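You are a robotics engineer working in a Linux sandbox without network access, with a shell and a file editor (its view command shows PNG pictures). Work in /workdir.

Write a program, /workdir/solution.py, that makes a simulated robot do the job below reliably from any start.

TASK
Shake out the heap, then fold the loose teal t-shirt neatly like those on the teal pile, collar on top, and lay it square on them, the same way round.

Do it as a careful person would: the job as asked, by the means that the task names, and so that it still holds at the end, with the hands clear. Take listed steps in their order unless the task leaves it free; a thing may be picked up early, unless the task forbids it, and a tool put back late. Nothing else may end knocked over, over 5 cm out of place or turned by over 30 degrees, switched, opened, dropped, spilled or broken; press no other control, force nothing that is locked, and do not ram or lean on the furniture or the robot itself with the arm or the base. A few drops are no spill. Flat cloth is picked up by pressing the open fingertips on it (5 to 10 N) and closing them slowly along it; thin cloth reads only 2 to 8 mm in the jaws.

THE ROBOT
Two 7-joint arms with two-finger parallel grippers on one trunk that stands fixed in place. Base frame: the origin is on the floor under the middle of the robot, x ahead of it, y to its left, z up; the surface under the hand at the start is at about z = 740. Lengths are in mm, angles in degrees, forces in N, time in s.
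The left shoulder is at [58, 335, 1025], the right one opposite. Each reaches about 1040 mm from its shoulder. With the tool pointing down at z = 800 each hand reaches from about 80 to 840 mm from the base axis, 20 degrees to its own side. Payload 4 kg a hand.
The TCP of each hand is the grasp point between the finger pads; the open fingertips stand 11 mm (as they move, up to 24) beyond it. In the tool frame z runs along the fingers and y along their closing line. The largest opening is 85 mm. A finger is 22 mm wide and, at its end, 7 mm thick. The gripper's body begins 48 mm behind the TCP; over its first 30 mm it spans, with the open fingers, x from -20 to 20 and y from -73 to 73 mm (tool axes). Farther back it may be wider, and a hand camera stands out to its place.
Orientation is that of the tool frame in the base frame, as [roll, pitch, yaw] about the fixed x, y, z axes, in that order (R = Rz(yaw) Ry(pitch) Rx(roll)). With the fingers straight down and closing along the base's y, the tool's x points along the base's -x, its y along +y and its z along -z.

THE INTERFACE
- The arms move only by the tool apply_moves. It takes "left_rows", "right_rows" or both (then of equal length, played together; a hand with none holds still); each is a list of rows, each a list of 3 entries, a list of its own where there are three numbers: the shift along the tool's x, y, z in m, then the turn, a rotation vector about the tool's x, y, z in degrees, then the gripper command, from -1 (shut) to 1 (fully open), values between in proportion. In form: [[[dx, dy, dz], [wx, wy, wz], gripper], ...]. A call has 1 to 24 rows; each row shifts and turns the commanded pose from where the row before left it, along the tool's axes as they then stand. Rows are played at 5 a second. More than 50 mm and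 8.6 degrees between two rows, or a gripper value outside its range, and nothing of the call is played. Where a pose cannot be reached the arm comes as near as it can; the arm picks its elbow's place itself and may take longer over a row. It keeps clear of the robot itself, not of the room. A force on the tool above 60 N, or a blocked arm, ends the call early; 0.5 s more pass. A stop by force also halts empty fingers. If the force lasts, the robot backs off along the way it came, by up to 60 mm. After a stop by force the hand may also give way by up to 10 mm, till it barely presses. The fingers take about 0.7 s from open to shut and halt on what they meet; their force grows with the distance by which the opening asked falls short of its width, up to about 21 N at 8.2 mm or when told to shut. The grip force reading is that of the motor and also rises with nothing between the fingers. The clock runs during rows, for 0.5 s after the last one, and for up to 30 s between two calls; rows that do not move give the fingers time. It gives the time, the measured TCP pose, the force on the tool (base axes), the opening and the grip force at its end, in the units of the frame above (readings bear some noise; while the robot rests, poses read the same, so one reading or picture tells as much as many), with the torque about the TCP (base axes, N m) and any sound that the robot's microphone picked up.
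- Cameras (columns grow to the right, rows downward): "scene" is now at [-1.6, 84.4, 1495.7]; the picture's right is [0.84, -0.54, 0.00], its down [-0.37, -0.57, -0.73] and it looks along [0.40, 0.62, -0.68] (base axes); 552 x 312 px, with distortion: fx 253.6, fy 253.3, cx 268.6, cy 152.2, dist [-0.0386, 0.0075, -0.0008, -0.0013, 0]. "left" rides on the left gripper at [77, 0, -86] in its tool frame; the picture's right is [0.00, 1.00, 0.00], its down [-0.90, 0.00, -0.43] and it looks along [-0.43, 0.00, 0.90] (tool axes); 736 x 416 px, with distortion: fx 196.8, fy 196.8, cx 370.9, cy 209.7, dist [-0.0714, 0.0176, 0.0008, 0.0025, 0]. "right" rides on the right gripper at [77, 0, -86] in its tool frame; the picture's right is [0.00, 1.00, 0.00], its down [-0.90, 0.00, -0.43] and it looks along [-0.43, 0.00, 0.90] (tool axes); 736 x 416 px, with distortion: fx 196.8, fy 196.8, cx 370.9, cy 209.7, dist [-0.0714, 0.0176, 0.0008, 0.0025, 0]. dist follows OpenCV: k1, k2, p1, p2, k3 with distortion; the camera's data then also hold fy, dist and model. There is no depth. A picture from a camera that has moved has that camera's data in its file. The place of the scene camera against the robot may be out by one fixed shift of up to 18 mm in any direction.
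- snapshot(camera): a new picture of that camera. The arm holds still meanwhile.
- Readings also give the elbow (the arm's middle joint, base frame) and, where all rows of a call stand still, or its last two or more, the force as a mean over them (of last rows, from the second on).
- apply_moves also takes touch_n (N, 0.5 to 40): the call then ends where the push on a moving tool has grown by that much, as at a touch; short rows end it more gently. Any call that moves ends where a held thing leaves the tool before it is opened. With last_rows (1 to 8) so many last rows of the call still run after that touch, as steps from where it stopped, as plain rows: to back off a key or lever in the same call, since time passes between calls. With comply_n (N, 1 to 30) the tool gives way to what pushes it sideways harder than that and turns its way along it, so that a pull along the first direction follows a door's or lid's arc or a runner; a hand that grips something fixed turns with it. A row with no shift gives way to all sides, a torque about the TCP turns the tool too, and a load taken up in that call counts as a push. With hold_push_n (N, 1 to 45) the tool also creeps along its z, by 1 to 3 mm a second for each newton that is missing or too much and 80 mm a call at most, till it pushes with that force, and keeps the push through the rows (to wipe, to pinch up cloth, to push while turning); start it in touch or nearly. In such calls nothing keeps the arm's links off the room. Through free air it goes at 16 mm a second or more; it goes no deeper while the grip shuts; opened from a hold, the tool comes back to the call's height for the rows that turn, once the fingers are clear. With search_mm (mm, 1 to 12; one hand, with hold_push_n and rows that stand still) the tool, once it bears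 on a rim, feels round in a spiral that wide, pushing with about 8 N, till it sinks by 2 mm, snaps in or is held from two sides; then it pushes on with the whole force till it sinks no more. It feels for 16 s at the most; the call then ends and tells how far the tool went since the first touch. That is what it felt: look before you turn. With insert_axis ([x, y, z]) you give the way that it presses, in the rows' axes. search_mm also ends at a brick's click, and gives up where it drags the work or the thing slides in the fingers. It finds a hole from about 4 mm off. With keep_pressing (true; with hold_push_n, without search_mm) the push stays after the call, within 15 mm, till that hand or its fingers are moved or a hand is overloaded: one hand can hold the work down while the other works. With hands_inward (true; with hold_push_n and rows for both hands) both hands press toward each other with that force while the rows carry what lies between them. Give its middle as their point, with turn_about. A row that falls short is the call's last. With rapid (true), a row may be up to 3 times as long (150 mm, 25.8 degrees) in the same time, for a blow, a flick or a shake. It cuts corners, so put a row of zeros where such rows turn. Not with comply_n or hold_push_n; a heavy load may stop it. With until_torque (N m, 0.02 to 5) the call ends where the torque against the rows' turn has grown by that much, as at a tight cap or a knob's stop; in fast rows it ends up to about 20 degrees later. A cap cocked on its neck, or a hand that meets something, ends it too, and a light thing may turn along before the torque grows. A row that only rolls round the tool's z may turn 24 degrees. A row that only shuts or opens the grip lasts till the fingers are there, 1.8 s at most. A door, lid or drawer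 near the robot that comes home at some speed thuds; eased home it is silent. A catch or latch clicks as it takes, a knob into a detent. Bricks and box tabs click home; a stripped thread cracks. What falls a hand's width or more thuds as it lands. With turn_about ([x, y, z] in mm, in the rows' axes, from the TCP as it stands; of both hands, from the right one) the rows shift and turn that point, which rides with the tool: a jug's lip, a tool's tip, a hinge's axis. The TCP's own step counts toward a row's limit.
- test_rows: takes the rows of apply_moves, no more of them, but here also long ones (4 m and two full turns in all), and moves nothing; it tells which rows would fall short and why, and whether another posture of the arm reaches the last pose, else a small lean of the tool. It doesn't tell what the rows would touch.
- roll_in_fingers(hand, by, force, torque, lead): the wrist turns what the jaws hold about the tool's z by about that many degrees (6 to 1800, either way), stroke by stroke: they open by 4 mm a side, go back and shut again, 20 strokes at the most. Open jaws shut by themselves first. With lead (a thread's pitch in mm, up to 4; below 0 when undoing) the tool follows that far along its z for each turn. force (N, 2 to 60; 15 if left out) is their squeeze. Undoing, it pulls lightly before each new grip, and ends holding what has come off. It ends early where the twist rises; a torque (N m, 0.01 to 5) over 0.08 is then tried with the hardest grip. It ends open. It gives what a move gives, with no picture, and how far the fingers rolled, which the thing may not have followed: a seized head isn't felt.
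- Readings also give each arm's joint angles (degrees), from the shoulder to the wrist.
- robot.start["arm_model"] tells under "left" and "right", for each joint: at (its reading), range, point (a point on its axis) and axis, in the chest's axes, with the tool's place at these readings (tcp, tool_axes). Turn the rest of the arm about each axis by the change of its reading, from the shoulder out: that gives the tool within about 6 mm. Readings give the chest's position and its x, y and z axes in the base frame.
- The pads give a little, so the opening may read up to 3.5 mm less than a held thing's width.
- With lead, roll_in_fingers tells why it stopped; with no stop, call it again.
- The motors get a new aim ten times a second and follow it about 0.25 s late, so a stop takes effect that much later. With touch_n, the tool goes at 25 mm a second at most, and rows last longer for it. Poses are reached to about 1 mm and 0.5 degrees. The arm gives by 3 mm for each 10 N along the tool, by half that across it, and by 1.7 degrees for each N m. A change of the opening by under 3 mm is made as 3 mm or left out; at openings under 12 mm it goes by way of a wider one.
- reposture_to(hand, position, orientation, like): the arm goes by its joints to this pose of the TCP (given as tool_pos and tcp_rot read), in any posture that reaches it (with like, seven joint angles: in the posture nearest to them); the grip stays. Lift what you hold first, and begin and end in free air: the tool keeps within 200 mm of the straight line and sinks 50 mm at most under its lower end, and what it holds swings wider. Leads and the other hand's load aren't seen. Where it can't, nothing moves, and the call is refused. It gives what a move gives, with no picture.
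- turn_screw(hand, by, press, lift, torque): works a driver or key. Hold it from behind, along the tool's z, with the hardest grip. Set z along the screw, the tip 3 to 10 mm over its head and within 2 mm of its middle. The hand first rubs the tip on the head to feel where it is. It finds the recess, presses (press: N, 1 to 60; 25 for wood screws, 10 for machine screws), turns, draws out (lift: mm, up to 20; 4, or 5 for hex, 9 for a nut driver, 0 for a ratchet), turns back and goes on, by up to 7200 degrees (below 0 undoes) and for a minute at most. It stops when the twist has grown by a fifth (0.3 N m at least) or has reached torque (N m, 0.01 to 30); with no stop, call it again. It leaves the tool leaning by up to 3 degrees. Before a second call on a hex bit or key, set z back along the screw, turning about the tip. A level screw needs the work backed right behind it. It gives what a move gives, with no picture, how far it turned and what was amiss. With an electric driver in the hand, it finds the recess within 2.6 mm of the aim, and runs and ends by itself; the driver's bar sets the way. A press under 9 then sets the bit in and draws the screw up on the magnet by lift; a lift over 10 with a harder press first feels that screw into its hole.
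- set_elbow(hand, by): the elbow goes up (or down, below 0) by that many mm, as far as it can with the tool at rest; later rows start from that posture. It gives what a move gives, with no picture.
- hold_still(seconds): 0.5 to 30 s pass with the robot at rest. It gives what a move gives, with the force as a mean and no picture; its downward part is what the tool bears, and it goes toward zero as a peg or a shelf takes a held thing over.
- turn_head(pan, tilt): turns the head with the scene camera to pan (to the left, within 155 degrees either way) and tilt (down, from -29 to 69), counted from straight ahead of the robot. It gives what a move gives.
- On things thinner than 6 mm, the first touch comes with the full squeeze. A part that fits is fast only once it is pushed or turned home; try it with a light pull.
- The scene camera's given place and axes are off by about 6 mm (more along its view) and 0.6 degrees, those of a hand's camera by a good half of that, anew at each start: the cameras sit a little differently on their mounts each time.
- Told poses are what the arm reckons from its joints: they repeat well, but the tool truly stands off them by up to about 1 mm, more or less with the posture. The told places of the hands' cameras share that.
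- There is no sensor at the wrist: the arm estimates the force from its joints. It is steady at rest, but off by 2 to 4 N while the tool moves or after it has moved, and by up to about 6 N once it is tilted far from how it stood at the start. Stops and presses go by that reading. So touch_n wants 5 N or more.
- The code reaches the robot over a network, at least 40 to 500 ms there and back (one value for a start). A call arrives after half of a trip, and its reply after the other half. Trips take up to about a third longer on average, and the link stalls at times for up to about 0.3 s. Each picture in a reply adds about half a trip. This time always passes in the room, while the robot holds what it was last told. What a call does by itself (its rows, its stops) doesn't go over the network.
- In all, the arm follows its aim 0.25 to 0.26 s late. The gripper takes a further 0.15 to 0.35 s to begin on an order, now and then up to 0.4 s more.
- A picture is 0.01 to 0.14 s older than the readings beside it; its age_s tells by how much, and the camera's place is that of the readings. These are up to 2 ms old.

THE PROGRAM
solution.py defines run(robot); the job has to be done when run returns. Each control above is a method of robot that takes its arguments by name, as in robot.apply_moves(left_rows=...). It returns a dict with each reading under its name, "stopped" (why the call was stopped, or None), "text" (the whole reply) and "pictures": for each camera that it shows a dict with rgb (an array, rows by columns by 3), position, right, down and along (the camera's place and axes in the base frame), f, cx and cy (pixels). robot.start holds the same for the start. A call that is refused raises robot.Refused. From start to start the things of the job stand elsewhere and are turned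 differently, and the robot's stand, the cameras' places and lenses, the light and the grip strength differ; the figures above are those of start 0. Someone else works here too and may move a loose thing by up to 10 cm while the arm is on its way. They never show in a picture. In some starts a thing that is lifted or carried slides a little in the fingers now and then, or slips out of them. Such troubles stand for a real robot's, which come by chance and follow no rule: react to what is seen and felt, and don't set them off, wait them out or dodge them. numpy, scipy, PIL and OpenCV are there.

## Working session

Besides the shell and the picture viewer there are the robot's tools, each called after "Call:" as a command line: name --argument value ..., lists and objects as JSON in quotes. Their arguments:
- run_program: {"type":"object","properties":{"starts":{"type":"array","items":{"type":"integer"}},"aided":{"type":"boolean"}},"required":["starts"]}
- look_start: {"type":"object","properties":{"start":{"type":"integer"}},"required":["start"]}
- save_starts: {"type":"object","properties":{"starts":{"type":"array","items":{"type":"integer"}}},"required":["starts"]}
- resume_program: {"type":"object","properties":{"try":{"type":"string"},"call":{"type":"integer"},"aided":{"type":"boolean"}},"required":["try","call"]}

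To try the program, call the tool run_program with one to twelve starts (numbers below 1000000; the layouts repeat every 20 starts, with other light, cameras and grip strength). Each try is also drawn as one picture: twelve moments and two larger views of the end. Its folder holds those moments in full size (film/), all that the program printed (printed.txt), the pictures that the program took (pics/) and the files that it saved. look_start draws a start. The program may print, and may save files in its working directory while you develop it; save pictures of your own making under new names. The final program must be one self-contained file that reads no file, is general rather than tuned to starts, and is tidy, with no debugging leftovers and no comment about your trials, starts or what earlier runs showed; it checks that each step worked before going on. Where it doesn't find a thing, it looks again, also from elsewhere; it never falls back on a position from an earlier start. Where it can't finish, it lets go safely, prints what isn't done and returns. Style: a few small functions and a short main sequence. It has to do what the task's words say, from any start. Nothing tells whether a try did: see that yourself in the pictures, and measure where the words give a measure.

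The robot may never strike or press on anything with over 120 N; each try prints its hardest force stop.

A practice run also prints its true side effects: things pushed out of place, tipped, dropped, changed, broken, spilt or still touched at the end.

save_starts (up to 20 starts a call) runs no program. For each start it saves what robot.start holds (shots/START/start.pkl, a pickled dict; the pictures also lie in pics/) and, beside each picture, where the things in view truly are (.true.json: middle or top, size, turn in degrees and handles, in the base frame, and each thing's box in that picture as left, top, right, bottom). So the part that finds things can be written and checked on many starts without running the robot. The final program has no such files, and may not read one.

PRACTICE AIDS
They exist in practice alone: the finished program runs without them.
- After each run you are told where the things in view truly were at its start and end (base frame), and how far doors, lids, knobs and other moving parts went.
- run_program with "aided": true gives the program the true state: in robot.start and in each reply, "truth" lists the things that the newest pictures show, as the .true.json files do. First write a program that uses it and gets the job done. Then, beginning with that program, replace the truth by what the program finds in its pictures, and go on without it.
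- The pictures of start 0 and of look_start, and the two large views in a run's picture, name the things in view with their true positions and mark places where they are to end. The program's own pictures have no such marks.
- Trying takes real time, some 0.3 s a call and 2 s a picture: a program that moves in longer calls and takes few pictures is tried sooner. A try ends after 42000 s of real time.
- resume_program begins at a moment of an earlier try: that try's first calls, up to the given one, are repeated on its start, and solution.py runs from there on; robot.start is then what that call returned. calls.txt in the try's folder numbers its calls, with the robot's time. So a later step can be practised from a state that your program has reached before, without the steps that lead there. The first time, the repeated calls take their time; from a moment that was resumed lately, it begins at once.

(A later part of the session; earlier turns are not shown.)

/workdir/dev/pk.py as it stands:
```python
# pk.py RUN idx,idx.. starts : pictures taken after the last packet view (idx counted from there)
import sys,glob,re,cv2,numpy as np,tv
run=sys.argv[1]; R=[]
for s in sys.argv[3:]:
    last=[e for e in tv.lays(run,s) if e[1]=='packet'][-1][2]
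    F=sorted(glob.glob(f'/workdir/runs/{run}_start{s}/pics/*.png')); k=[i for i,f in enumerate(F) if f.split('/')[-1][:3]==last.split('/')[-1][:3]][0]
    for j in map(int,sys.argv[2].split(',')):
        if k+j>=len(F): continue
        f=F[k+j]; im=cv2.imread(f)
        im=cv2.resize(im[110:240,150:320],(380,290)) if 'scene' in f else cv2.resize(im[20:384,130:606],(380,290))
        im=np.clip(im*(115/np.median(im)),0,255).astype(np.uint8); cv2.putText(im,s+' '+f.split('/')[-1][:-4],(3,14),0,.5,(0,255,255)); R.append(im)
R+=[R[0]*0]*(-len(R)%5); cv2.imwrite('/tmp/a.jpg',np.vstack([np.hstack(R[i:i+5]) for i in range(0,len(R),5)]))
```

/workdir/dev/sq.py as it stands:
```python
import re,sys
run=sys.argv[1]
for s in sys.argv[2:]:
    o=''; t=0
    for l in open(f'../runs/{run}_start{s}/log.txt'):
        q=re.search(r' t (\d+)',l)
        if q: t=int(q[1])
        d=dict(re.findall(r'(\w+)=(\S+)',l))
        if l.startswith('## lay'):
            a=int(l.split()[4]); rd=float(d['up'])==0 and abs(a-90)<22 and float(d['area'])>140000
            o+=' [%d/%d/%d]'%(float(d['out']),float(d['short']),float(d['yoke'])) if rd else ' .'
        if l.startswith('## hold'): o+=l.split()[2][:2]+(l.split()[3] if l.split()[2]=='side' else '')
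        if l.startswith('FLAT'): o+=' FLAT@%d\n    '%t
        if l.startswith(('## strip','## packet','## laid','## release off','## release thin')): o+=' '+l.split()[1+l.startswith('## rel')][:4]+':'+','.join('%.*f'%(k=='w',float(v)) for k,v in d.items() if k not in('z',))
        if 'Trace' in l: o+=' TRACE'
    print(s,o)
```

```bash
cd /workdir/dev; for s in 62 66 68; do echo == $s; awk '/## packet/{n++} n>=2' ../runs/016_start$s/log.txt | cut -c1-230 | sed 's/ q [-0-9 ]*//g' | head -34; done
```

```text
== 62
## packet 576 63 82  z=12.00 out=14.79 length=243.64 width=217.34
c108  5 real 9 dt 2.9 t 250 | L 662 258 936 F -2 0 1 w 69.6 T 4 -27 -3| R 513 100 891 F 1 1 -1 w 68.9 T -18 16 -20
c109  5 real 34 dt 2.4 t 252 | R 511 172 794 F 2 0 0 w 68.9 T 11 27 -10
c110  3 real 40 dt 1.2 t 254 | R 512 171 764 F 1 -1 1 w 69.3 T 14 21 -9
c111  7 real 99 dt 2.0 t 256 | R 513 143 772 F 3 5 9 w 7.3 T 13 24 -15
c112  3 real 50 dt 1.2 t 257 | R 504 140 773 F 2 3 9 w 7.3 T 22 -12 -11
c113  5 real 85 dt 2.4 t 259 | L 661 153 792 F 0 0 0 w 69.6 T -15 -4 -8
c114  3 real 43 dt 1.2 t 260 | L 662 152 765 F 0 0 1 w 69.6 T -7 -13 5
c115  7 real 90 dt 2.0 t 262 | L 660 121 770 F -1 6 12 w 7.3 T -2 12 2
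c116  1 real 34 dt 0.8 t 263 | L 658 118 788 F -1 1 0 w 6.3 T -4 -10 3| R 502 134 788 F 1 1 0 w 6.6 T 0 3 -24
c117 snap truth ['616 132 776', '513 130 773', '622 65 755', '559 69 758'] neck 576 133 789 open 0.23 top 799.0 pile 497 359 771 -22.0 pile 507 362 750 -24.0 
c118 snap truth ['616 131 777', '513 130 773', '622 65 755', '559 69 758'] neck 576 133 789 open 0.23 top 799.0 pile 497 359 771 -22.0 pile 507 362 750 -24.0 
c119  9 real 101 dt 2.8 t 266 | L 639 -58 969 F -1 1 -3 w 6.3 T -10 -7 7| R 472 -51 972 F 4 0 -1 w 6.6 T 7 14 -4
c120  17 real 203 dt 4.8 t 271 | L 378 495 1013 F 0 2 -2 w 6.3 T -49 -5 7| R 309 334 1011 F 1 1 -2 w 6.6 T 14 -7 -24
c121  13 real 197 dt 4.0 t 275 | L 588 409 827 F -1 0 2 w 6.6 T -8 3 2| R 523 250 827 F 2 1 0 w 6.6 T 17 17 -17
c122 snap truth ['569 370 819', '529 259 811', '520 399 789', '478 343 792'] neck 549 325 825 open 0.24 top 837.0 pile 497 359 771 -22.0 pile 507 362 750 -24.0 
## release off  [] short=-40.64 aside=11.66
c123  9 real 208 dt 3.4 t 278 | L 356 517 1015 F 0 -2 0 w 6.3 T 9 -3 0| R 284 359 1014 F 2 0 -2 w 6.3 T 23 -5 -7
c124  13 real 304 dt 4.0 t 282 | L 564 418 826 F -1 2 1 w 6.6 T -26 5 1| R 492 264 826 F 1 0 0 w 6.6 T 17 7 -11
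c125 snap truth ['544 380 819', '497 273 810', '482 416 788', '443 355 793'] neck 521 336 824 open 0.24 top 836.0 pile 497 359 771 -22.0 pile 507 362 750 -24.0 
## release off  [] short=-56.01 aside=46.65
c126  1 real 145 dt 1.8 t 284 | L 564 417 827 F -2 1 2 w 6.6 T -13 -9 2| R 492 264 826 F 1 0 -1 w 6.6 T 32 1 -5
c127 snap truth ['544 379 819', '497 272 810', '483 416 788', '443 355 793'] neck 522 335 824 open 0.24 top 836.0 pile 497 359 771 -22.0 pile 507 362 750 -24.0 
## release off  [] short=-57.17 aside=44.45
## release  ['564 417', '495 269', '93 -37'] h=62.52
c128  9 real 147 dt 3.0 t 287 | L 613 468 958 F 0 1 1 w 80.5 T -6 -8 12| R 542 177 958 F 1 1 0 w 80.5 T -5 5 -13
c129  7 real 8 dt 2.7 t 290 | L 468 354 1079 F 0 2 -1 w 83.6 T -18 9 -5| R 520 -129 982 F 2 0 -2 w 85.0 T -2 30 -13
c130 snap truth ['577 356 793', '521 265 802', '484 415 788', '447 353 793'] neck 558 320 788 open 0.26 top 816.0 pile 497 359 771 -22.0 pile 507 362 750 -24.0 
## laid 503 354 -22  z=55.00 out=22.95 top=-34.44 middle=10.32
c131  12 real 10 dt 4.0 t 294 | L 445 210 805 F -1 2 1 w 83.6 T -33 -15 5
c132 snap truth ['577 356 793', '521 265 802', '484 415 788', '447 353 793'] neck 558 320 788 open 0.26 top 816.0 pile 497 359 771 -22.0 pile 507 362 750 -24.0 
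c133  2 real 10 dt 3.4 t 297 | L 446 210 757 F 0 -1 1 w 83.6 T 9 -5 4
c134  23 real 209 dt 5.2 t 302 | L 556 698 757 F 2 -2 2 w 83.6 T 7 10 3
c135  1 real 19 dt 1.6 t 304 | L 565 665 758 F 0 1 -1 w 83.6 T -5 -2 9
== 66
## packet 561 63 82  z=12.00 out=29.58 length=249.29 width=230.64
c117  5 real 6 dt 3.1 t 270 | L 647 266 933 F 0 0 2 w 68.8 T 16 3 8| R 501 109 891 F -1 0 1 w 69.5 T -6 -5 -3
c118  5 real 5 dt 2.4 t 272 | R 500 178 794 F 0 2 0 w 69.5 T -21 -9 -14
c119  3 real 23 dt 1.2 t 273 | R 499 178 764 F -1 0 0 w 69.5 T -15 -24 7
c120  7 real 78 dt 2.1 t 275 | R 497 148 771 F -1 0 11 w 7.5 T -3 -4 -1
c121  4 real 59 dt 1.4 t 277 | R 488 148 774 F -2 1 4 w 6.8 T 4 -1 3
c122  5 real 74 dt 1.7 t 278 | L 647 158 793 F 0 -2 -1 w 68.8 T 25 2 15
c123  3 real 52 dt 1.3 t 280 | L 647 158 764 F -2 0 1 w 69.2 T 3 -21 21
c124  7 real 93 dt 2.0 t 282 | L 644 127 769 F -2 5 8 w 5.2 T 8 -11 15
c125  1 real 71 dt 1.5 t 283 | L 644 125 789 F -1 -2 0 w 5.2 T 29 -24 20| R 489 146 797 F -1 1 0 w 6.8 T -3 -9 -1
c126 snap truth ['628 128 781', '517 143 787', '556 95 766', '542 56 745'] neck 552 149 788 open 0.25 top 800.0 pile 493 360 771 -18.0 pile 501 358 750 -20.0 
c127 snap truth ['628 128 781', '517 143 787', '556 95 766', '542 56 745'] neck 552 149 788 open 0.25 top 800.0 pile 493 360 771 -18.0 pile 501 358 750 -20.0 
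c128  9 real 171 dt 3.6 t 287 | L 622 -64 984 F -2 -1 0 w 5.2 T 10 -22 31| R 459 -52 983 F -1 1 0 w 6.8 T -16 -26 -6
c129  18 real 291 dt 5.1 t 292 | L 368 488 1031 F 0 -1 -3 w 4.8 T 9 2 14| R 313 324 1029 F -1 0 1 w 6.5 T 4 -14 -29
c130  13 real 268 dt 4.1 t 296 | L 599 412 829 F 0 0 0 w 4.8 T -8 -14 7| R 544 251 827 F -1 2 1 w 6.8 T -9 -10 1
c131 snap truth ['592 392 821', '547 278 816', '479 379 793', '477 343 798'] neck 524 262 806 open 0.24 top 842.0 pile 493 360 771 -18.0 pile 501 358 750 -20.0 
## release off  [] short=-63.33 aside=67.67
c132  9 real 168 dt 3.4 t 299 | L 365 529 1027 F -2 -1 0 w 4.8 T 28 -23 22| R 286 372 1025 F -1 2 0 w 6.5 T -17 -17 -8
c133  13 real 193 dt 4.0 t 303 | L 581 418 828 F 0 0 0 w 4.8 T 6 -9 14| R 504 268 826 F -2 0 2 w 6.8 T 6 -21 -5
c134 snap truth ['571 400 820', '509 294 814', '457 423 796', '440 378 806'] neck 482 284 807 open 0.25 top 830.0 pile 498 357 771 -16.0 pile 501 358 750 -20.0 
## release off  [] short=0.00 aside=0.00
c135  1 real 45 dt 1.0 t 304 | L 581 417 827 F -1 0 0 w 4.8 T 11 -26 10| R 505 266 826 F -3 1 3 w 6.8 T -9 -12 3
c136 snap truth ['571 398 818', '510 292 814', '457 422 796', '441 377 806'] neck 482 283 807 open 0.25 top 829.0 pile 498 357 771 -16.0 pile 501 358 750 -20.0 
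## release off  [] short=nan aside=nan
## release  ['581 417', '509 272', '95 -31'] h=62.42
c137  9 real 117 dt 3.7 t 308 | L 631 470 957 F 0 0 -1 w 80.8 T -4 -19 20| R 555 184 958 F -1 2 2 w 80.5 T -19 -4 3
c138  7 real 6 dt 2.0 t 310 | L 469 358 1081 F 0 -1 -1 w 84.8 T 25 -13 12| R 519 -130 980 F -2 0 0 w 83.2 T -9 -28 2
c139 snap truth ['592 389 792', '543 284 800', '457 422 796', '440 379 808'] neck 480 279 806 open 0.28 top 826.0 pile 498 357 771 -16.0 pile 501 358 750 -20.0 
c140  12 real 9 dt 3.4 t 314 | L 456 207 805 F 0 0 1 w 84.8 T 10 -2 17
c141 snap truth ['592 389 792', '543 284 800', '457 422 796', '440 379 808'] neck 480 279 806 open 0.28 top 826.0 pile 498 357 771 -16.0 pile 501 358 750 -20.0 
c142  2 real 10 dt 3.4 t 317 | L 458 211 757 F -2 -2 0 w 84.8 T 27 -37 16
c143  21 real 206 dt 4.8 t 322 | L 532 660 757 F 0 -4 0 w 84.8 T 45 -26 8
c144  1 real 35 dt 1.6 t 323 | L 543 627 756 F 0 -1 0 w 84.8 T 28 -13 10
c145  3 real 4 dt 1.4 t 325 | L 544 627 897 F -1 0 -1 w 84.8 T 9 -25 17
== 68
## packet 523 67 83  z=12.00 out=16.00 length=243.20 width=218.43
c136  5 real 9 dt 3.0 t 329 | L 610 267 936 F 1 1 -4 w 68.9 T -29 17 -4| R 461 109 890 F 2 1 -2 w 68.9 T -24 23 -1
c137  5 real 7 dt 2.5 t 331 | R 462 177 794 F 2 0 -3 w 68.9 T -13 35 3
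c138  3 real 34 dt 1.3 t 332 | R 461 179 765 F 2 -1 1 w 68.9 T 13 35 7
c139  7 real 94 dt 2.1 t 334 | R 457 150 772 F 2 5 4 w 6.8 T 7 26 7
c140  3 real 60 dt 1.3 t 336 | R 452 147 774 F 0 2 1 w 6.5 T -15 9 -9
c141  5 real 102 dt 2.4 t 338 | L 610 162 794 F 0 -1 -1 w 68.9 T 5 3 0
c142  3 real 57 dt 1.3 t 340 | L 610 161 765 F -1 1 -2 w 69.2 T -32 -11 11
c143  7 real 180 dt 2.1 t 342 | L 609 131 770 F 1 7 9 w 4.4 T -48 35 3
c144  1 real 115 dt 0.9 t 342 | L 607 128 789 F 1 0 0 w 4.4 T 7 14 -7| R 452 146 796 F 0 0 -1 w 6.0 T -12 -18 3
c145 snap truth ['570 140 778', '469 146 804', '552 75 771', '493 82 746'] neck 514 152 773 open 0.25 top 809.0 pile 453 353 771 12.0 pile 465 367 750 11.0 
c146 snap truth ['570 140 778', '469 146 804', '552 75 771', '493 82 746'] neck 514 152 773 open 0.25 top 809.0 pile 453 353 771 12.0 pile 465 367 750 11.0 
c147  8 real 137 dt 3.7 t 346 | L 585 -59 981 F 0 1 -1 w 4.4 T -16 5 4| R 427 -48 982 F 1 0 -2 w 6.0 T 11 14 -2
c148  18 real 182 dt 5.1 t 351 | L 288 400 1019 F 2 0 -1 w 4.4 T -11 25 -16| R 307 243 1025 F 3 1 -1 w 6.0 T 1 47 -9
c149  13 real 116 dt 3.4 t 355 | L 515 445 828 F -1 0 -2 w 4.4 T -3 -1 3| R 538 286 828 F 0 -1 0 w 6.0 T 34 15 3
c150 snap truth ['518 413 815', '533 302 834', '420 384 786', '465 317 796'] neck 517 299 804 open 0.24 top 839.0 pile 453 353 771 12.0 pile 465 367 750 11.0 
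## release off  [] short=95.43 aside=51.94
c151  9 real 97 dt 3.0 t 358 | L 294 440 1023 F 0 2 -2 w 4.4 T -37 19 4| R 288 278 1023 F 1 0 0 w 6.0 T 22 13 -5
c152  13 real 122 dt 4.1 t 362 | L 526 445 826 F 0 1 0 w 4.4 T -23 10 -7| R 527 285 824 F 2 1 1 w 6.0 T 7 33 2
c153 snap truth ['524 414 813', '525 302 831', '416 400 786', '448 322 796'] neck 510 304 804 open 0.25 top 843.0 pile 453 353 771 12.0 pile 465 367 750 11.0 
## release off  [] short=100.96 aside=27.52
c154  2 real 55 dt 1.7 t 364 | L 561 451 827 F 1 -1 -2 w 4.4 T 5 23 0| R 560 290 824 F -1 2 0 w 6.0 T -4 -15 -23
c155 snap truth ['559 420 815', '556 306 833', '452 407 786', '483 329 796'] neck 544 310 805 open 0.24 top 842.0 pile 453 353 771 12.0 pile 465 367 750 11.0 
## release off  [] short=67.21 aside=16.00
## release  ['561 451', '566 299', '98 19'] h=62.62
c156  9 real 91 dt 3.5 t 367 | L 612 531 959 F 0 1 -1 w 80.3 T -18 10 3| R 613 234 957 F 2 2 0 w 80.1 T -9 32 -14
c157  9 real 7 dt 2.7 t 370 | L 429 355 1080 F 0 1 -2 w 84.5 T -28 4 0| R 520 -130 981 F 1 0 -2 w 83.2 T 0 15 -7
c158 snap truth ['578 403 779', '606 333 767', '452 407 786', '486 329 795'] neck 558 314 803 open 0.27 top 843.0 pile 453 353 771 12.0 pile 465 367 750 11.0 
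## laid 462 355 11  z=55.00 out=17.39 top=130.15 middle=-2.55
c159  9 real 7 dt 2.9 t 373 | L 493 203 804 F 0 1 -2 w 84.5 T -13 8 -2
c160 snap truth ['578 403 779', '606 333 767', '452 407 786', '486 329 795'] neck 558 314 803 open 0.27 top 843.0 pile 453 353 771 12.0 pile 465 367 750 11.0 
c161  2 real 6 dt 2.8 t 375 | L 492 203 757 F -1 1 0 w 84.5 T -4 -7 8
c162  24 real 135 dt 5.5 t 381 | L 459 729 757 F -1 0 1 w 84.8 T -26 -33 -4
c163  1 real 20 dt 1.1 t 382 | L 443 697 757 F 1 -1 0 w 84.5 T 9 13 0
```

```bash
cd /workdir/dev; python pk.py 016 0,1,2,3,4 62 66 68 60; ls ../runs/016_start62/pics | tail -30 | tr '\n' ' '
```

```text
110_left.json 110_left.png 118_right.json 118_right.png 123_left.json 123_left.png 125_left.json 125_left.png 133_left.json 133_left.png 134_scene.json 134_scene.png 136_left.json 136_left.png 147_left.json 147_left.png 148_right.json 148_right.png 153_scene.json 153_scene.png 156_scene.json 156_scene.png 158_scene.json 158_scene.png 161_left.json 161_left.png 163_left.json 163_left.png 170_left.json 170_left.png 
```

View /tmp/a.jpg

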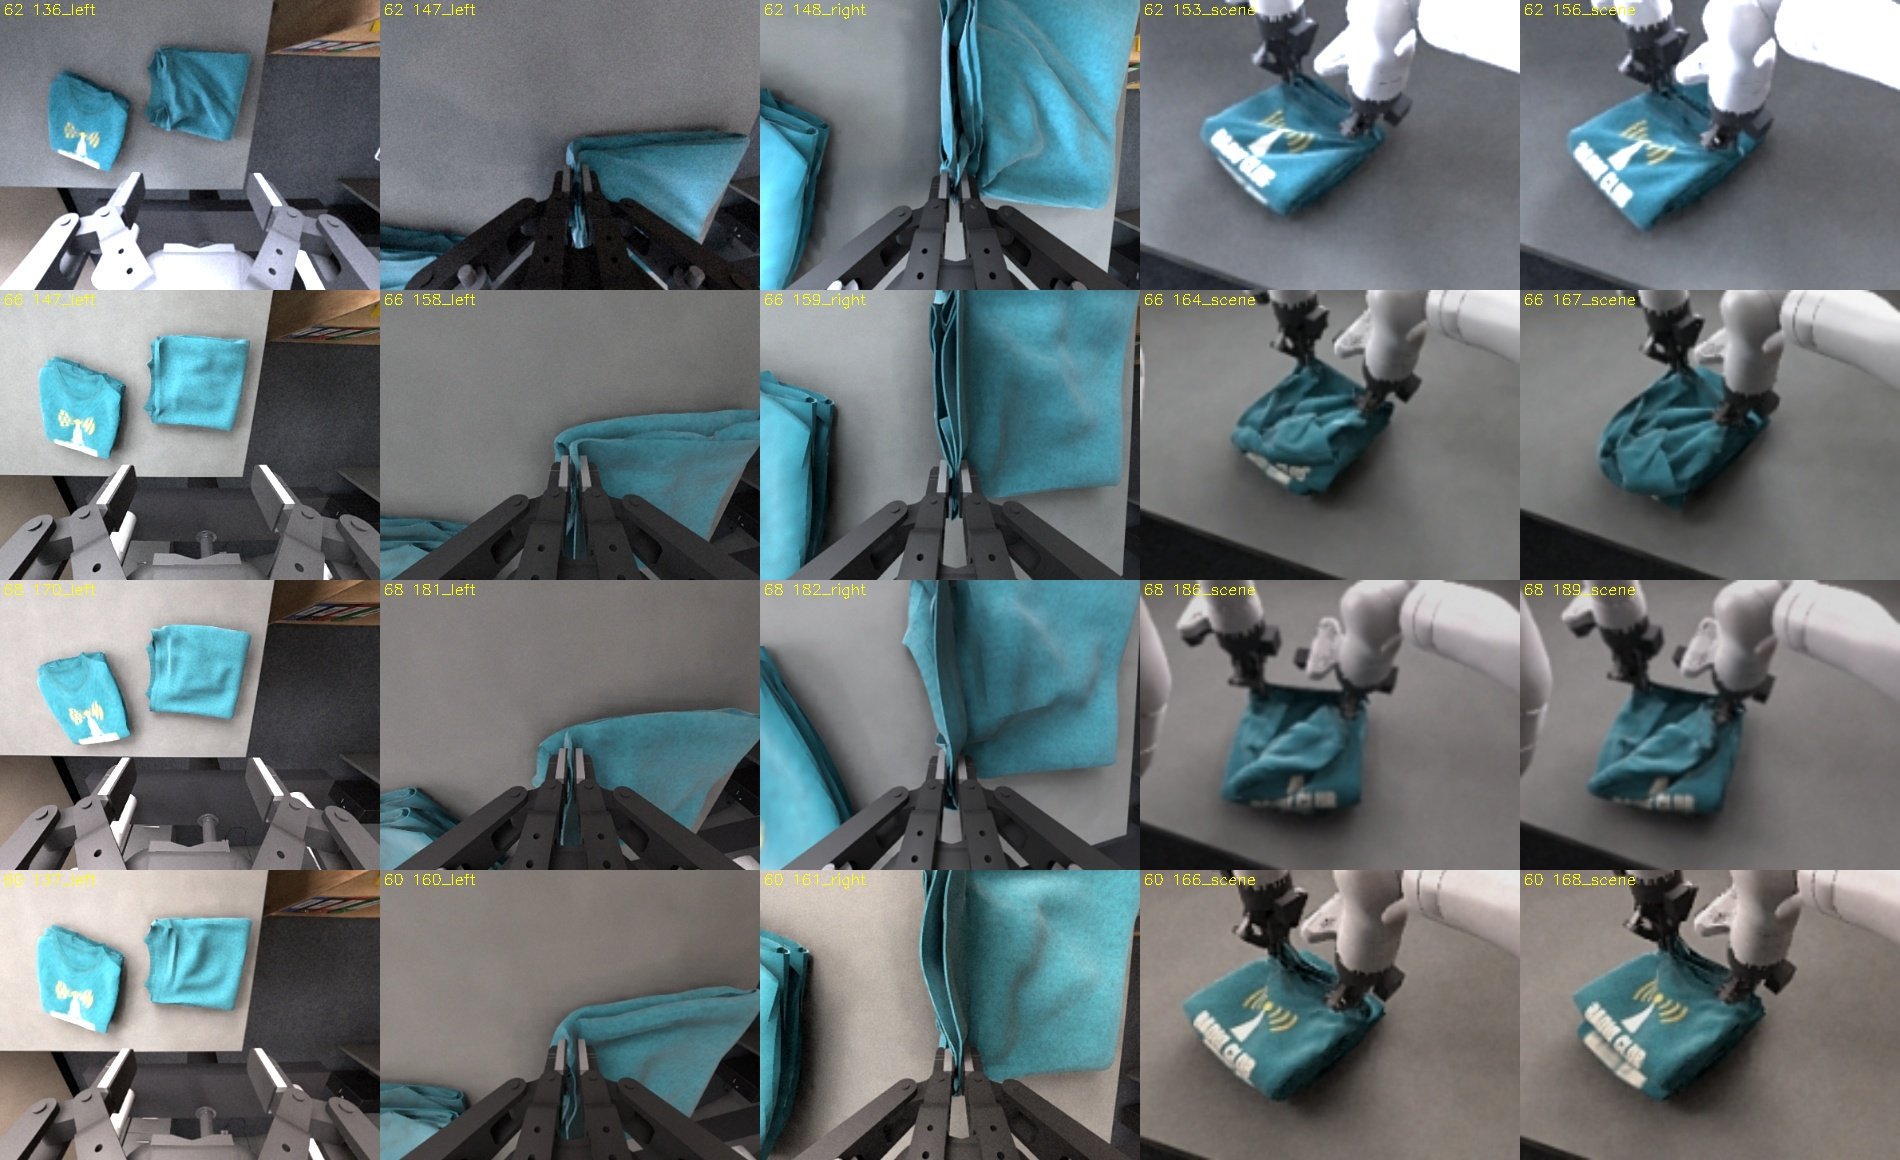

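```bash
cd /workdir/dev
cat tv.py; cat raw.py; cat hp.py | head -40
```

```text
import sys,glob,re,json,cv2,numpy as np,importlib.util
sp=importlib.util.spec_from_file_location('m','/workdir/dev/main.py'); m=importlib.util.module_from_spec(sp); sp.loader.exec_module(m)
def load(f):
    p=json.load(open(f[:-4]+'.json')); p={k:(np.array(v) if isinstance(v,list) else v) for k,v in p.items()}; p['rgb']=cv2.imread(f)[...,::-1].copy(); return p
def lays(run,s):
    "pictures of the lay notes, in order, with truth"
    d=f'/workdir/runs/{run}_start{s}'; F=sorted(f for f in glob.glob(d+'/pics/*.png') if '/000_' not in f); k=-1; out=[]; n=0
    for l in open(d+'/log.txt'):
        if ' snap' in l: k+=1; t=l
        if l.startswith('##') and not l.startswith(('## hold','## release')): n+=1; out.append((n,l.split()[1],F[k],t))
    return out
def crop(p,pose,z=5,k=1.,box=(-60,540,-330,330)):
    u,v=np.meshgrid(np.arange(box[2],box[3],k),np.arange(box[1],box[0],-k)); xy=m.placed(np.dstack([v,-u]),np.array(pose,float))
    import geo
    q=geo.project(p,np.c_[xy.reshape(-1,2),np.full(u.size,740.5+z)]).reshape(*u.shape,2).astype(np.float32)
    return cv2.remap(p['rgb'],q[...,0],q[...,1],cv2.INTER_CUBIC)
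if __name__=='__main__':
    R=[]
    for a in sys.argv[2:]:
        s,n=map(int,a.split('.')); e=[x for x in lays(sys.argv[1],s) if x[0]==n][0]; p=load(e[2]); P=max(m.patches(p),key=lambda q:q.area); pose,_=m.fit(P,m.SHIRT)
        im=crop(p,pose); im=np.clip(im*(120/np.median(im)),0,255).astype(np.uint8)
        for g in range(0,501,100): im[540-g,::4]=255,255,0
        for g in range(-300,301,100): im[::4,330+g]=255,255,0
        cv2.polylines(im,[np.int32(np.c_[330-m.SHIRT[:,1],540-m.SHIRT[:,0]])],True,(255,60,60)); cv2.putText(im,a,(5,20),0,.6,(255,255,0)); R.append(im)
    R+=[R[0]*0]*(-len(R)%3); cv2.imwrite('/tmp/a.jpg',np.vstack([np.hstack(R[i:i+3]) for i in range(0,len(R),3)])[...,::-1])
# raw.py RUN s:call.. : pictures by call number, cropped round the middle
import sys,glob,cv2,numpy as np
R=[]
for a in sys.argv[2:]:
    s,c=a.split(':'); f=glob.glob(f'../runs/{sys.argv[1]}_start{s}/pics/{int(c):03d}_*.png')[0]; im=cv2.imread(f)
    im=cv2.resize(im[110:240,130:300],(476,364)) if 'scene' in f else im[20:384,130:606]
    im=im.copy(); cv2.putText(im,a,(3,14),0,.5,(0,255,255)); R.append(im)
R+=[R[0]*0]*(-len(R)%4); cv2.imwrite('/tmp/a.jpg',np.vstack([np.hstack(R[i:i+4]) for i in range(0,len(R),4)]))
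import sys,re,numpy as np,tv
m=tv.m; run=sys.argv[1]
def arms(l): return [(np.array(list(map(float,a.split()))),np.array(list(map(float,f.split()))),float(w)) for a,f,w in re.findall(r'\| [LR] (\S+ \S+ \S+) F (\S+ \S+ \S+) w (\S+)',l)]
for s in sys.argv[2:]:
    L=[l for l in open(f'/workdir/runs/{run}_start{s}/log.txt') if 'NOTE' not in l]; o=s+' '
    for tag,nth in (('## strip',-1),('## packet',-1)):
        I=[i for i,l in enumerate(L) if l.startswith(tag)]
        if not I: continue
        i=I[nth]; C=[arms(l) for l in L[i+1:i+9] if len(arms(l))==2]
        if len(C)<5: continue
        o+=' | '+tag[3:6]+' '+' '.join('%s F%2.0f>%2.0f z%.0f w%.1f/%.1f'%('LR'[h],C[1][h][1][2]-C[0][h][1][2],C[2][h][1][2]-C[0][h][1][2],C[2][h][0][2]-740,C[2][h][2],C[4][h][2]) for h in (0,1))
    print(o)
```

```bash
cd /workdir/dev; cat > /tmp/z.py <<'E'
import cv2,numpy as np,sys
R=[]
for s,n in [(66,'158_left'),(68,'181_left'),(60,'160_left'),(62,'147_left'),(66,'159_right'),(68,'182_right')]:
    im=cv2.imread(f'/workdir/runs/016_start{s}/pics/{n}.png')[130:330,270:490]
    im=np.clip(im*(125/np.median(im)),0,255).astype(np.uint8)
    im=cv2.resize(im,None,fx=2.6,fy=2.6,interpolation=cv2.INTER_CUBIC); cv2.putText(im,f'{s} {n}',(3,14),0,.5,(0,255,255)); R.append(im)
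cv2.imwrite('/tmp/a.jpg',np.vstack([np.hstack(R[:3]),np.hstack(R[3:])]))
E
python /tmp/z.py
```

```text
(no output)
```

View /tmp/a.jpg

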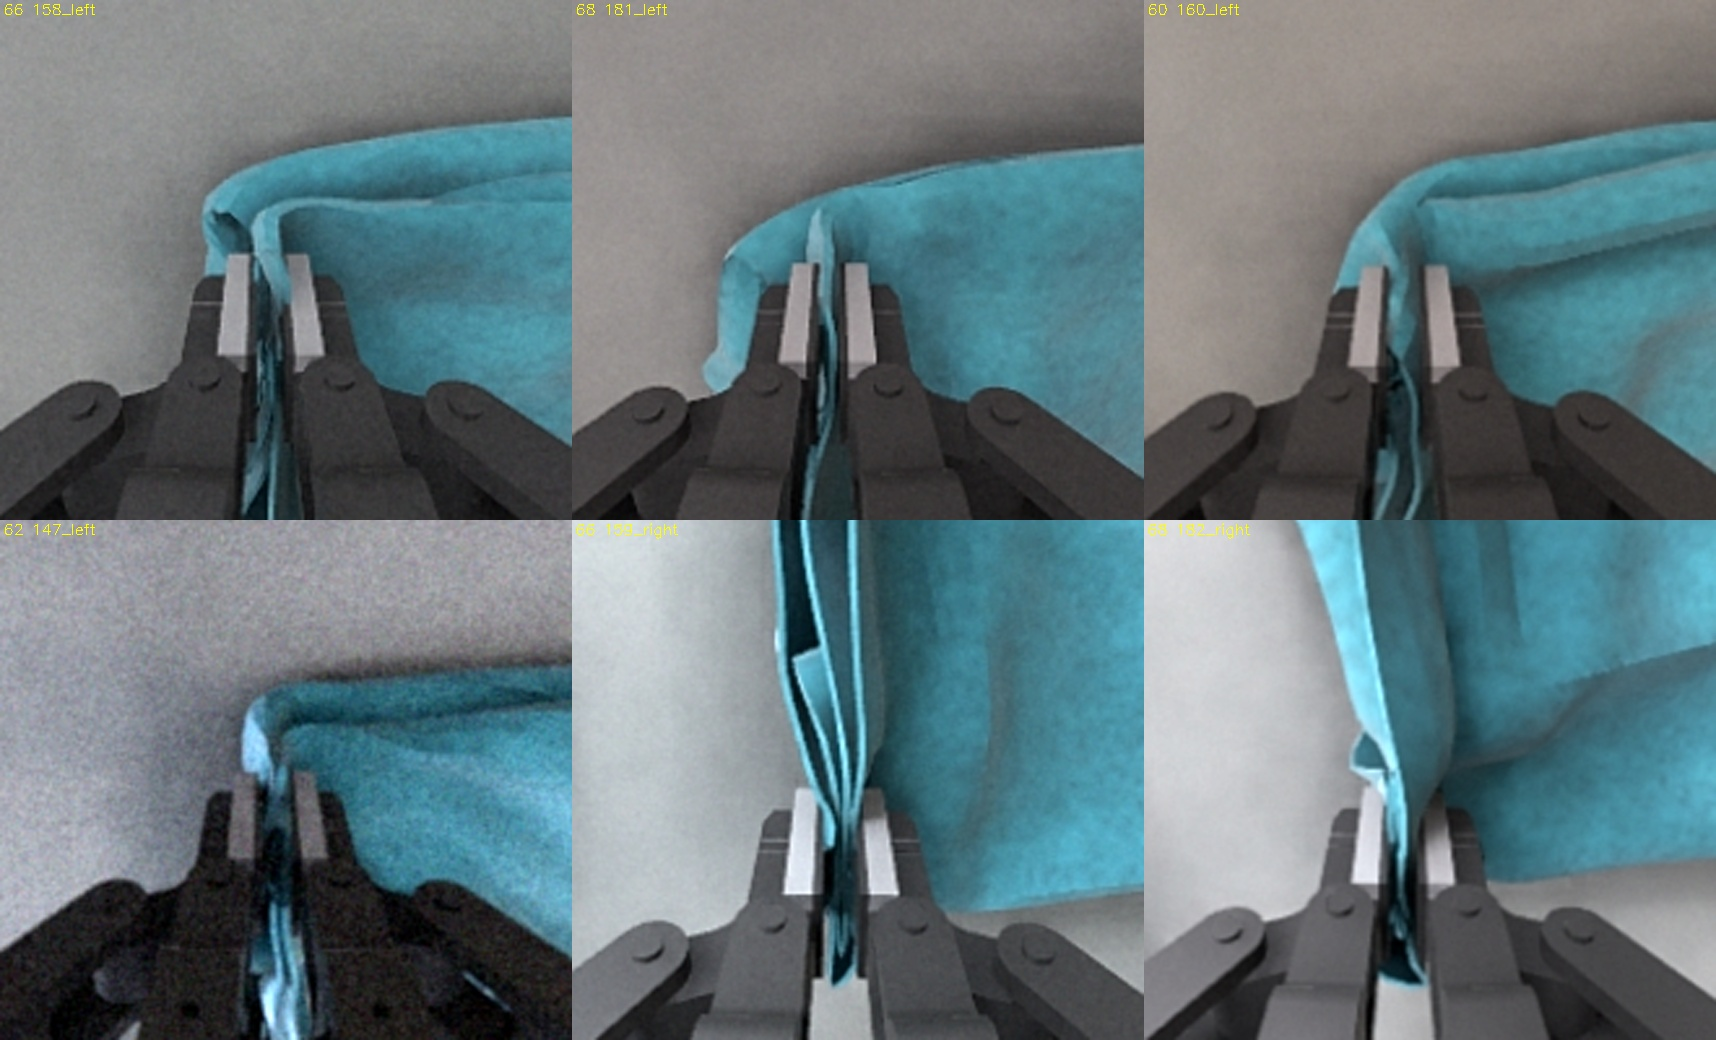

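```bash
cd /workdir/dev; head -c 900 ../runs/016_start60/calls.txt; ls ../runs/016_start60 | head -30 | tr '\n' ' '; echo; python sq.py 015 48 49 50 51 52 54 55 56 57 58 59 2>&1 | cut -c1-300; cat fin.py
```

```text
1 1.5 s turn_head
2 5.5 s apply_moves
3 7.5 s set_elbow
4 7.7 s snapshot
5 10.3 s apply_moves
6 10.5 s snapshot
7 13.3 s apply_moves
8 21.6 s apply_moves
9 24.3 s apply_moves
10 25.9 s apply_moves
11 29.9 s apply_moves
12 33.5 s apply_moves
13 35.8 s apply_moves
14 36.0 s snapshot
15 40.2 s apply_moves
16 41.6 s apply_moves
17 43.7 s apply_moves
18 44.8 s apply_moves
19 48.1 s apply_moves
20 49.7 s apply_moves
21 54.4 s apply_moves
22 58.1 s apply_moves
23 60.2 s apply_moves
24 60.5 s snapshot
25 64.4 s apply_moves
26 65.7 s apply_moves
27 67.9 s apply_moves
28 69.6 s apply_moves
29 72.8 s apply_moves
30 75.2 s apply_moves
31 79.4 s apply_moves
32 82.5 s apply_moves
33 84.9 s apply_moves
34 85.1 s snapshot
35 89.0 s apply_moves
36 90.4 s apply_moves
37 92.5 s apply_moves
38 93.6 s apply_moves
39 96.7 s apply_moves
40 99.1 s apply_moves
41 103.3 s apply_moves
42 107.3 s apply_moves
43 110calls.txt film film.png log.txt pics printed.txt solution.py v01.png v02.png v03.png v04.png v05.png v06.png v07.png v08.png v09.png v10.png v11.png v12.png v13.png v14.png v15.png v16.png v17.png v18.png 
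48  .he .ti .en .co .si-1 .si1 [54/78/78]si1 [39/55/55]si1 [9/2/2] FLAT@234
     stri:12,205,201,-5 pack:32,265,227 pack:26,259,228 off:-18,-9 off:-2 laid:16,1,3
49  .he .ti .en .si-1 .si-1 .si1 [37/74/74]si1 [7/34/2]si1 [4/27/4] FLAT@208
     stri:8,200,178,-1 pack:16,248,219 pack:14,246,216 thin:3.6 off:-12,-4 off:-3 laid:17,18,-15
50  .he .ti .en .co .si-1 .si1 [38/86/86]si1 [36/75/5]si1 [12/34/9]si1 [10/37/18] FLAT@271
     stri:7,207,162,12 pack:14,253,212 pack:12,252,209 thin:3.6 off:-13,4 off:-4 laid:17,21,1
51  .he .ti .en .si-1 .si1 [8/54/2]si1 [14/42/8]si1 [15/38/4]si1 [6/12/2] FLAT@240
     stri:10,201,184,-3 pack:18,255,207 pack:14,253,206 off:-3,9 laid:18,22,-3
52  .he .ti .en .si-1 .si1 [42/68/68]si1 [8/45/2]si1 [8/25/4] FLAT@174
     stri:6,200,185,5 pack:6,242,203 pack:7,241,202 thin:3.6 off:7,-4 laid:6,-17,9
54  .he .ti .co .si1 [9/51/51]si1 [10/38/4]si1 [6/33/4] FLAT@162
     stri:14,203,180,3 thin:2.0 pack:20,248,220 pack:21,248,220 off:2,8 laid:11,17,7
55  .he .ti .en .co [14/63/2]si1 [8/31/4]si1 [8/6/4] FLAT@159
     stri:4,206,190,-0 pack:24,261,215 pack:24,262,215 off:-4,20 laid:11,3,7
56  .he .ti .en .ti .en .co .to .si1 [5/36/4]si1 [12/44/4]si1 [5/23/6] FLAT@277
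     stri:16,214,167,3 pack:17,249,220 pack:17,247,219 thin:3.9 off:-8,3 laid:23,22,-1
57  .he .ti .en .co .si-1 .si1 [17/76/-2]si1 [8/49/2]si1 [11/51/2]si1 [13/55/2]he .si-1 .si-1 .si1 [12/31/2] FLAT@340
     stri:12,227,180,19 pack:20,259,228 pack:24,259,229 thin:2.9 off:3,8 laid:11,16,11
58  .he .ti .ti .en .ti .en .co .si-1 .si-1 .si1 [11/32/10]si1 [8/24/5] FLAT@283
     stri:6,198,171,8 pack:10,249,212 pack:12,248,211 thin:3.6 off:8,-17 laid:2,-2,16
59  .he .ti .en .ti .en .co .si-1 .si1 [8/44/16]si1 [27/45/26]si1 [22/38/20] FLAT@282
     stri:18,224,165,16 pack:19,235,229 pack:19,236,230 off:3,3 laid:16,0,8
# fin.py RUN starts.. : rectified strip / packet / back views
import sys,re,tv,cv2,numpy as np
m=tv.m; run=sys.argv[1]; kinds=sys.argv[2].split(','); R=[]
for s in sys.argv[3:]:
    L=tv.lays(run,s); N=[l for l in open(f'/workdir/runs/{run}_start{s}/log.txt') if l.startswith('##') and not l.startswith(('## hold','## release'))]
    for kind in kinds:
        k=[i for i,e in enumerate(L) if e[1]==kind]
        if not k: continue
        e=L[k[-1]]; pose=np.array(list(map(float,N[k[-1]].split()[2:5]))); z={'strip':6,'lay':3,'packet':16,'work':38,'home':38}.get(kind,56); K=float(__import__('os').environ.get('K',1))
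        box={'strip':(-25,495,-140,140),'lay':(-40,500,-290,290)}.get(kind,(-160,160,-150,150)); im=tv.crop(tv.load(e[2]),pose,z,K,box); im=np.clip(im*(122/np.median(im[im.min(2)>20])),0,255).astype(np.uint8)
        O={'strip':m.STRIP,'lay':m.SHIRT}.get(kind,m.PACKET); px=lambda q:np.int32(np.c_[-box[2]-q[:,1],box[1]-q[:,0]]/K)
        for a,b in zip(O,np.roll(O,1,0)):
            for p in px(np.linspace(a,b,2+int(np.linalg.norm(a-b)/5))): im[p[1],p[0]]=255,60,60
        q=re.search(r"truth (\[.*?\]) neck (\S+ \S+)",e[3])
        if q:
            c=np.array([list(map(float,x.split()))[:2] for x in eval(q[1])+[q[2]]])
            for i,p in enumerate(px(m.local(c,pose))): cv2.circle(im,tuple(map(int,p)),2,[(255,160,0),(255,0,255),(255,255,255)][i//2],-1)
        cv2.putText(im,'%s %s'%(s,kind),(3,14),0,.5,(255,255,0)); R.append(im)
rows=[[]]
for im in R:
    if sum(i.shape[1] for i in rows[-1])+im.shape[1]>1910: rows.append([])
    rows[-1].append(im)
rows=[np.hstack([np.pad(i,((0,max(j.shape[0] for j in r)-i.shape[0]),(0,0),(0,0))) for i in r]) for r in rows]; w=max(r.shape[1] for r in rows)
cv2.imwrite('/tmp/a.jpg',np.vstack([np.pad(r,((0,0),(0,w-r.shape[1]),(0,0))) for r in rows])[...,::-1],[1,92])
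```

```bash
cd /workdir/dev; K=.8 python fin.py 015 laid 48 49 50 51 52 54 55 56 57 58 59; cp /tmp/a.jpg /tmp/b.jpg; K=.8 python fin.py 016 laid 60 62 63 69 68; python -c "
import cv2,numpy as np
a,b=cv2.imread('/tmp/b.jpg'),cv2.imread('/tmp/a.jpg'); w=max(a.shape[1],b.shape[1])
cv2.imwrite('/tmp/a.jpg',np.vstack([np.pad(r,((0,0),(0,w-r.shape[1]),(0,0))) for r in (a,b)]))"
```

```text
(no output)
```

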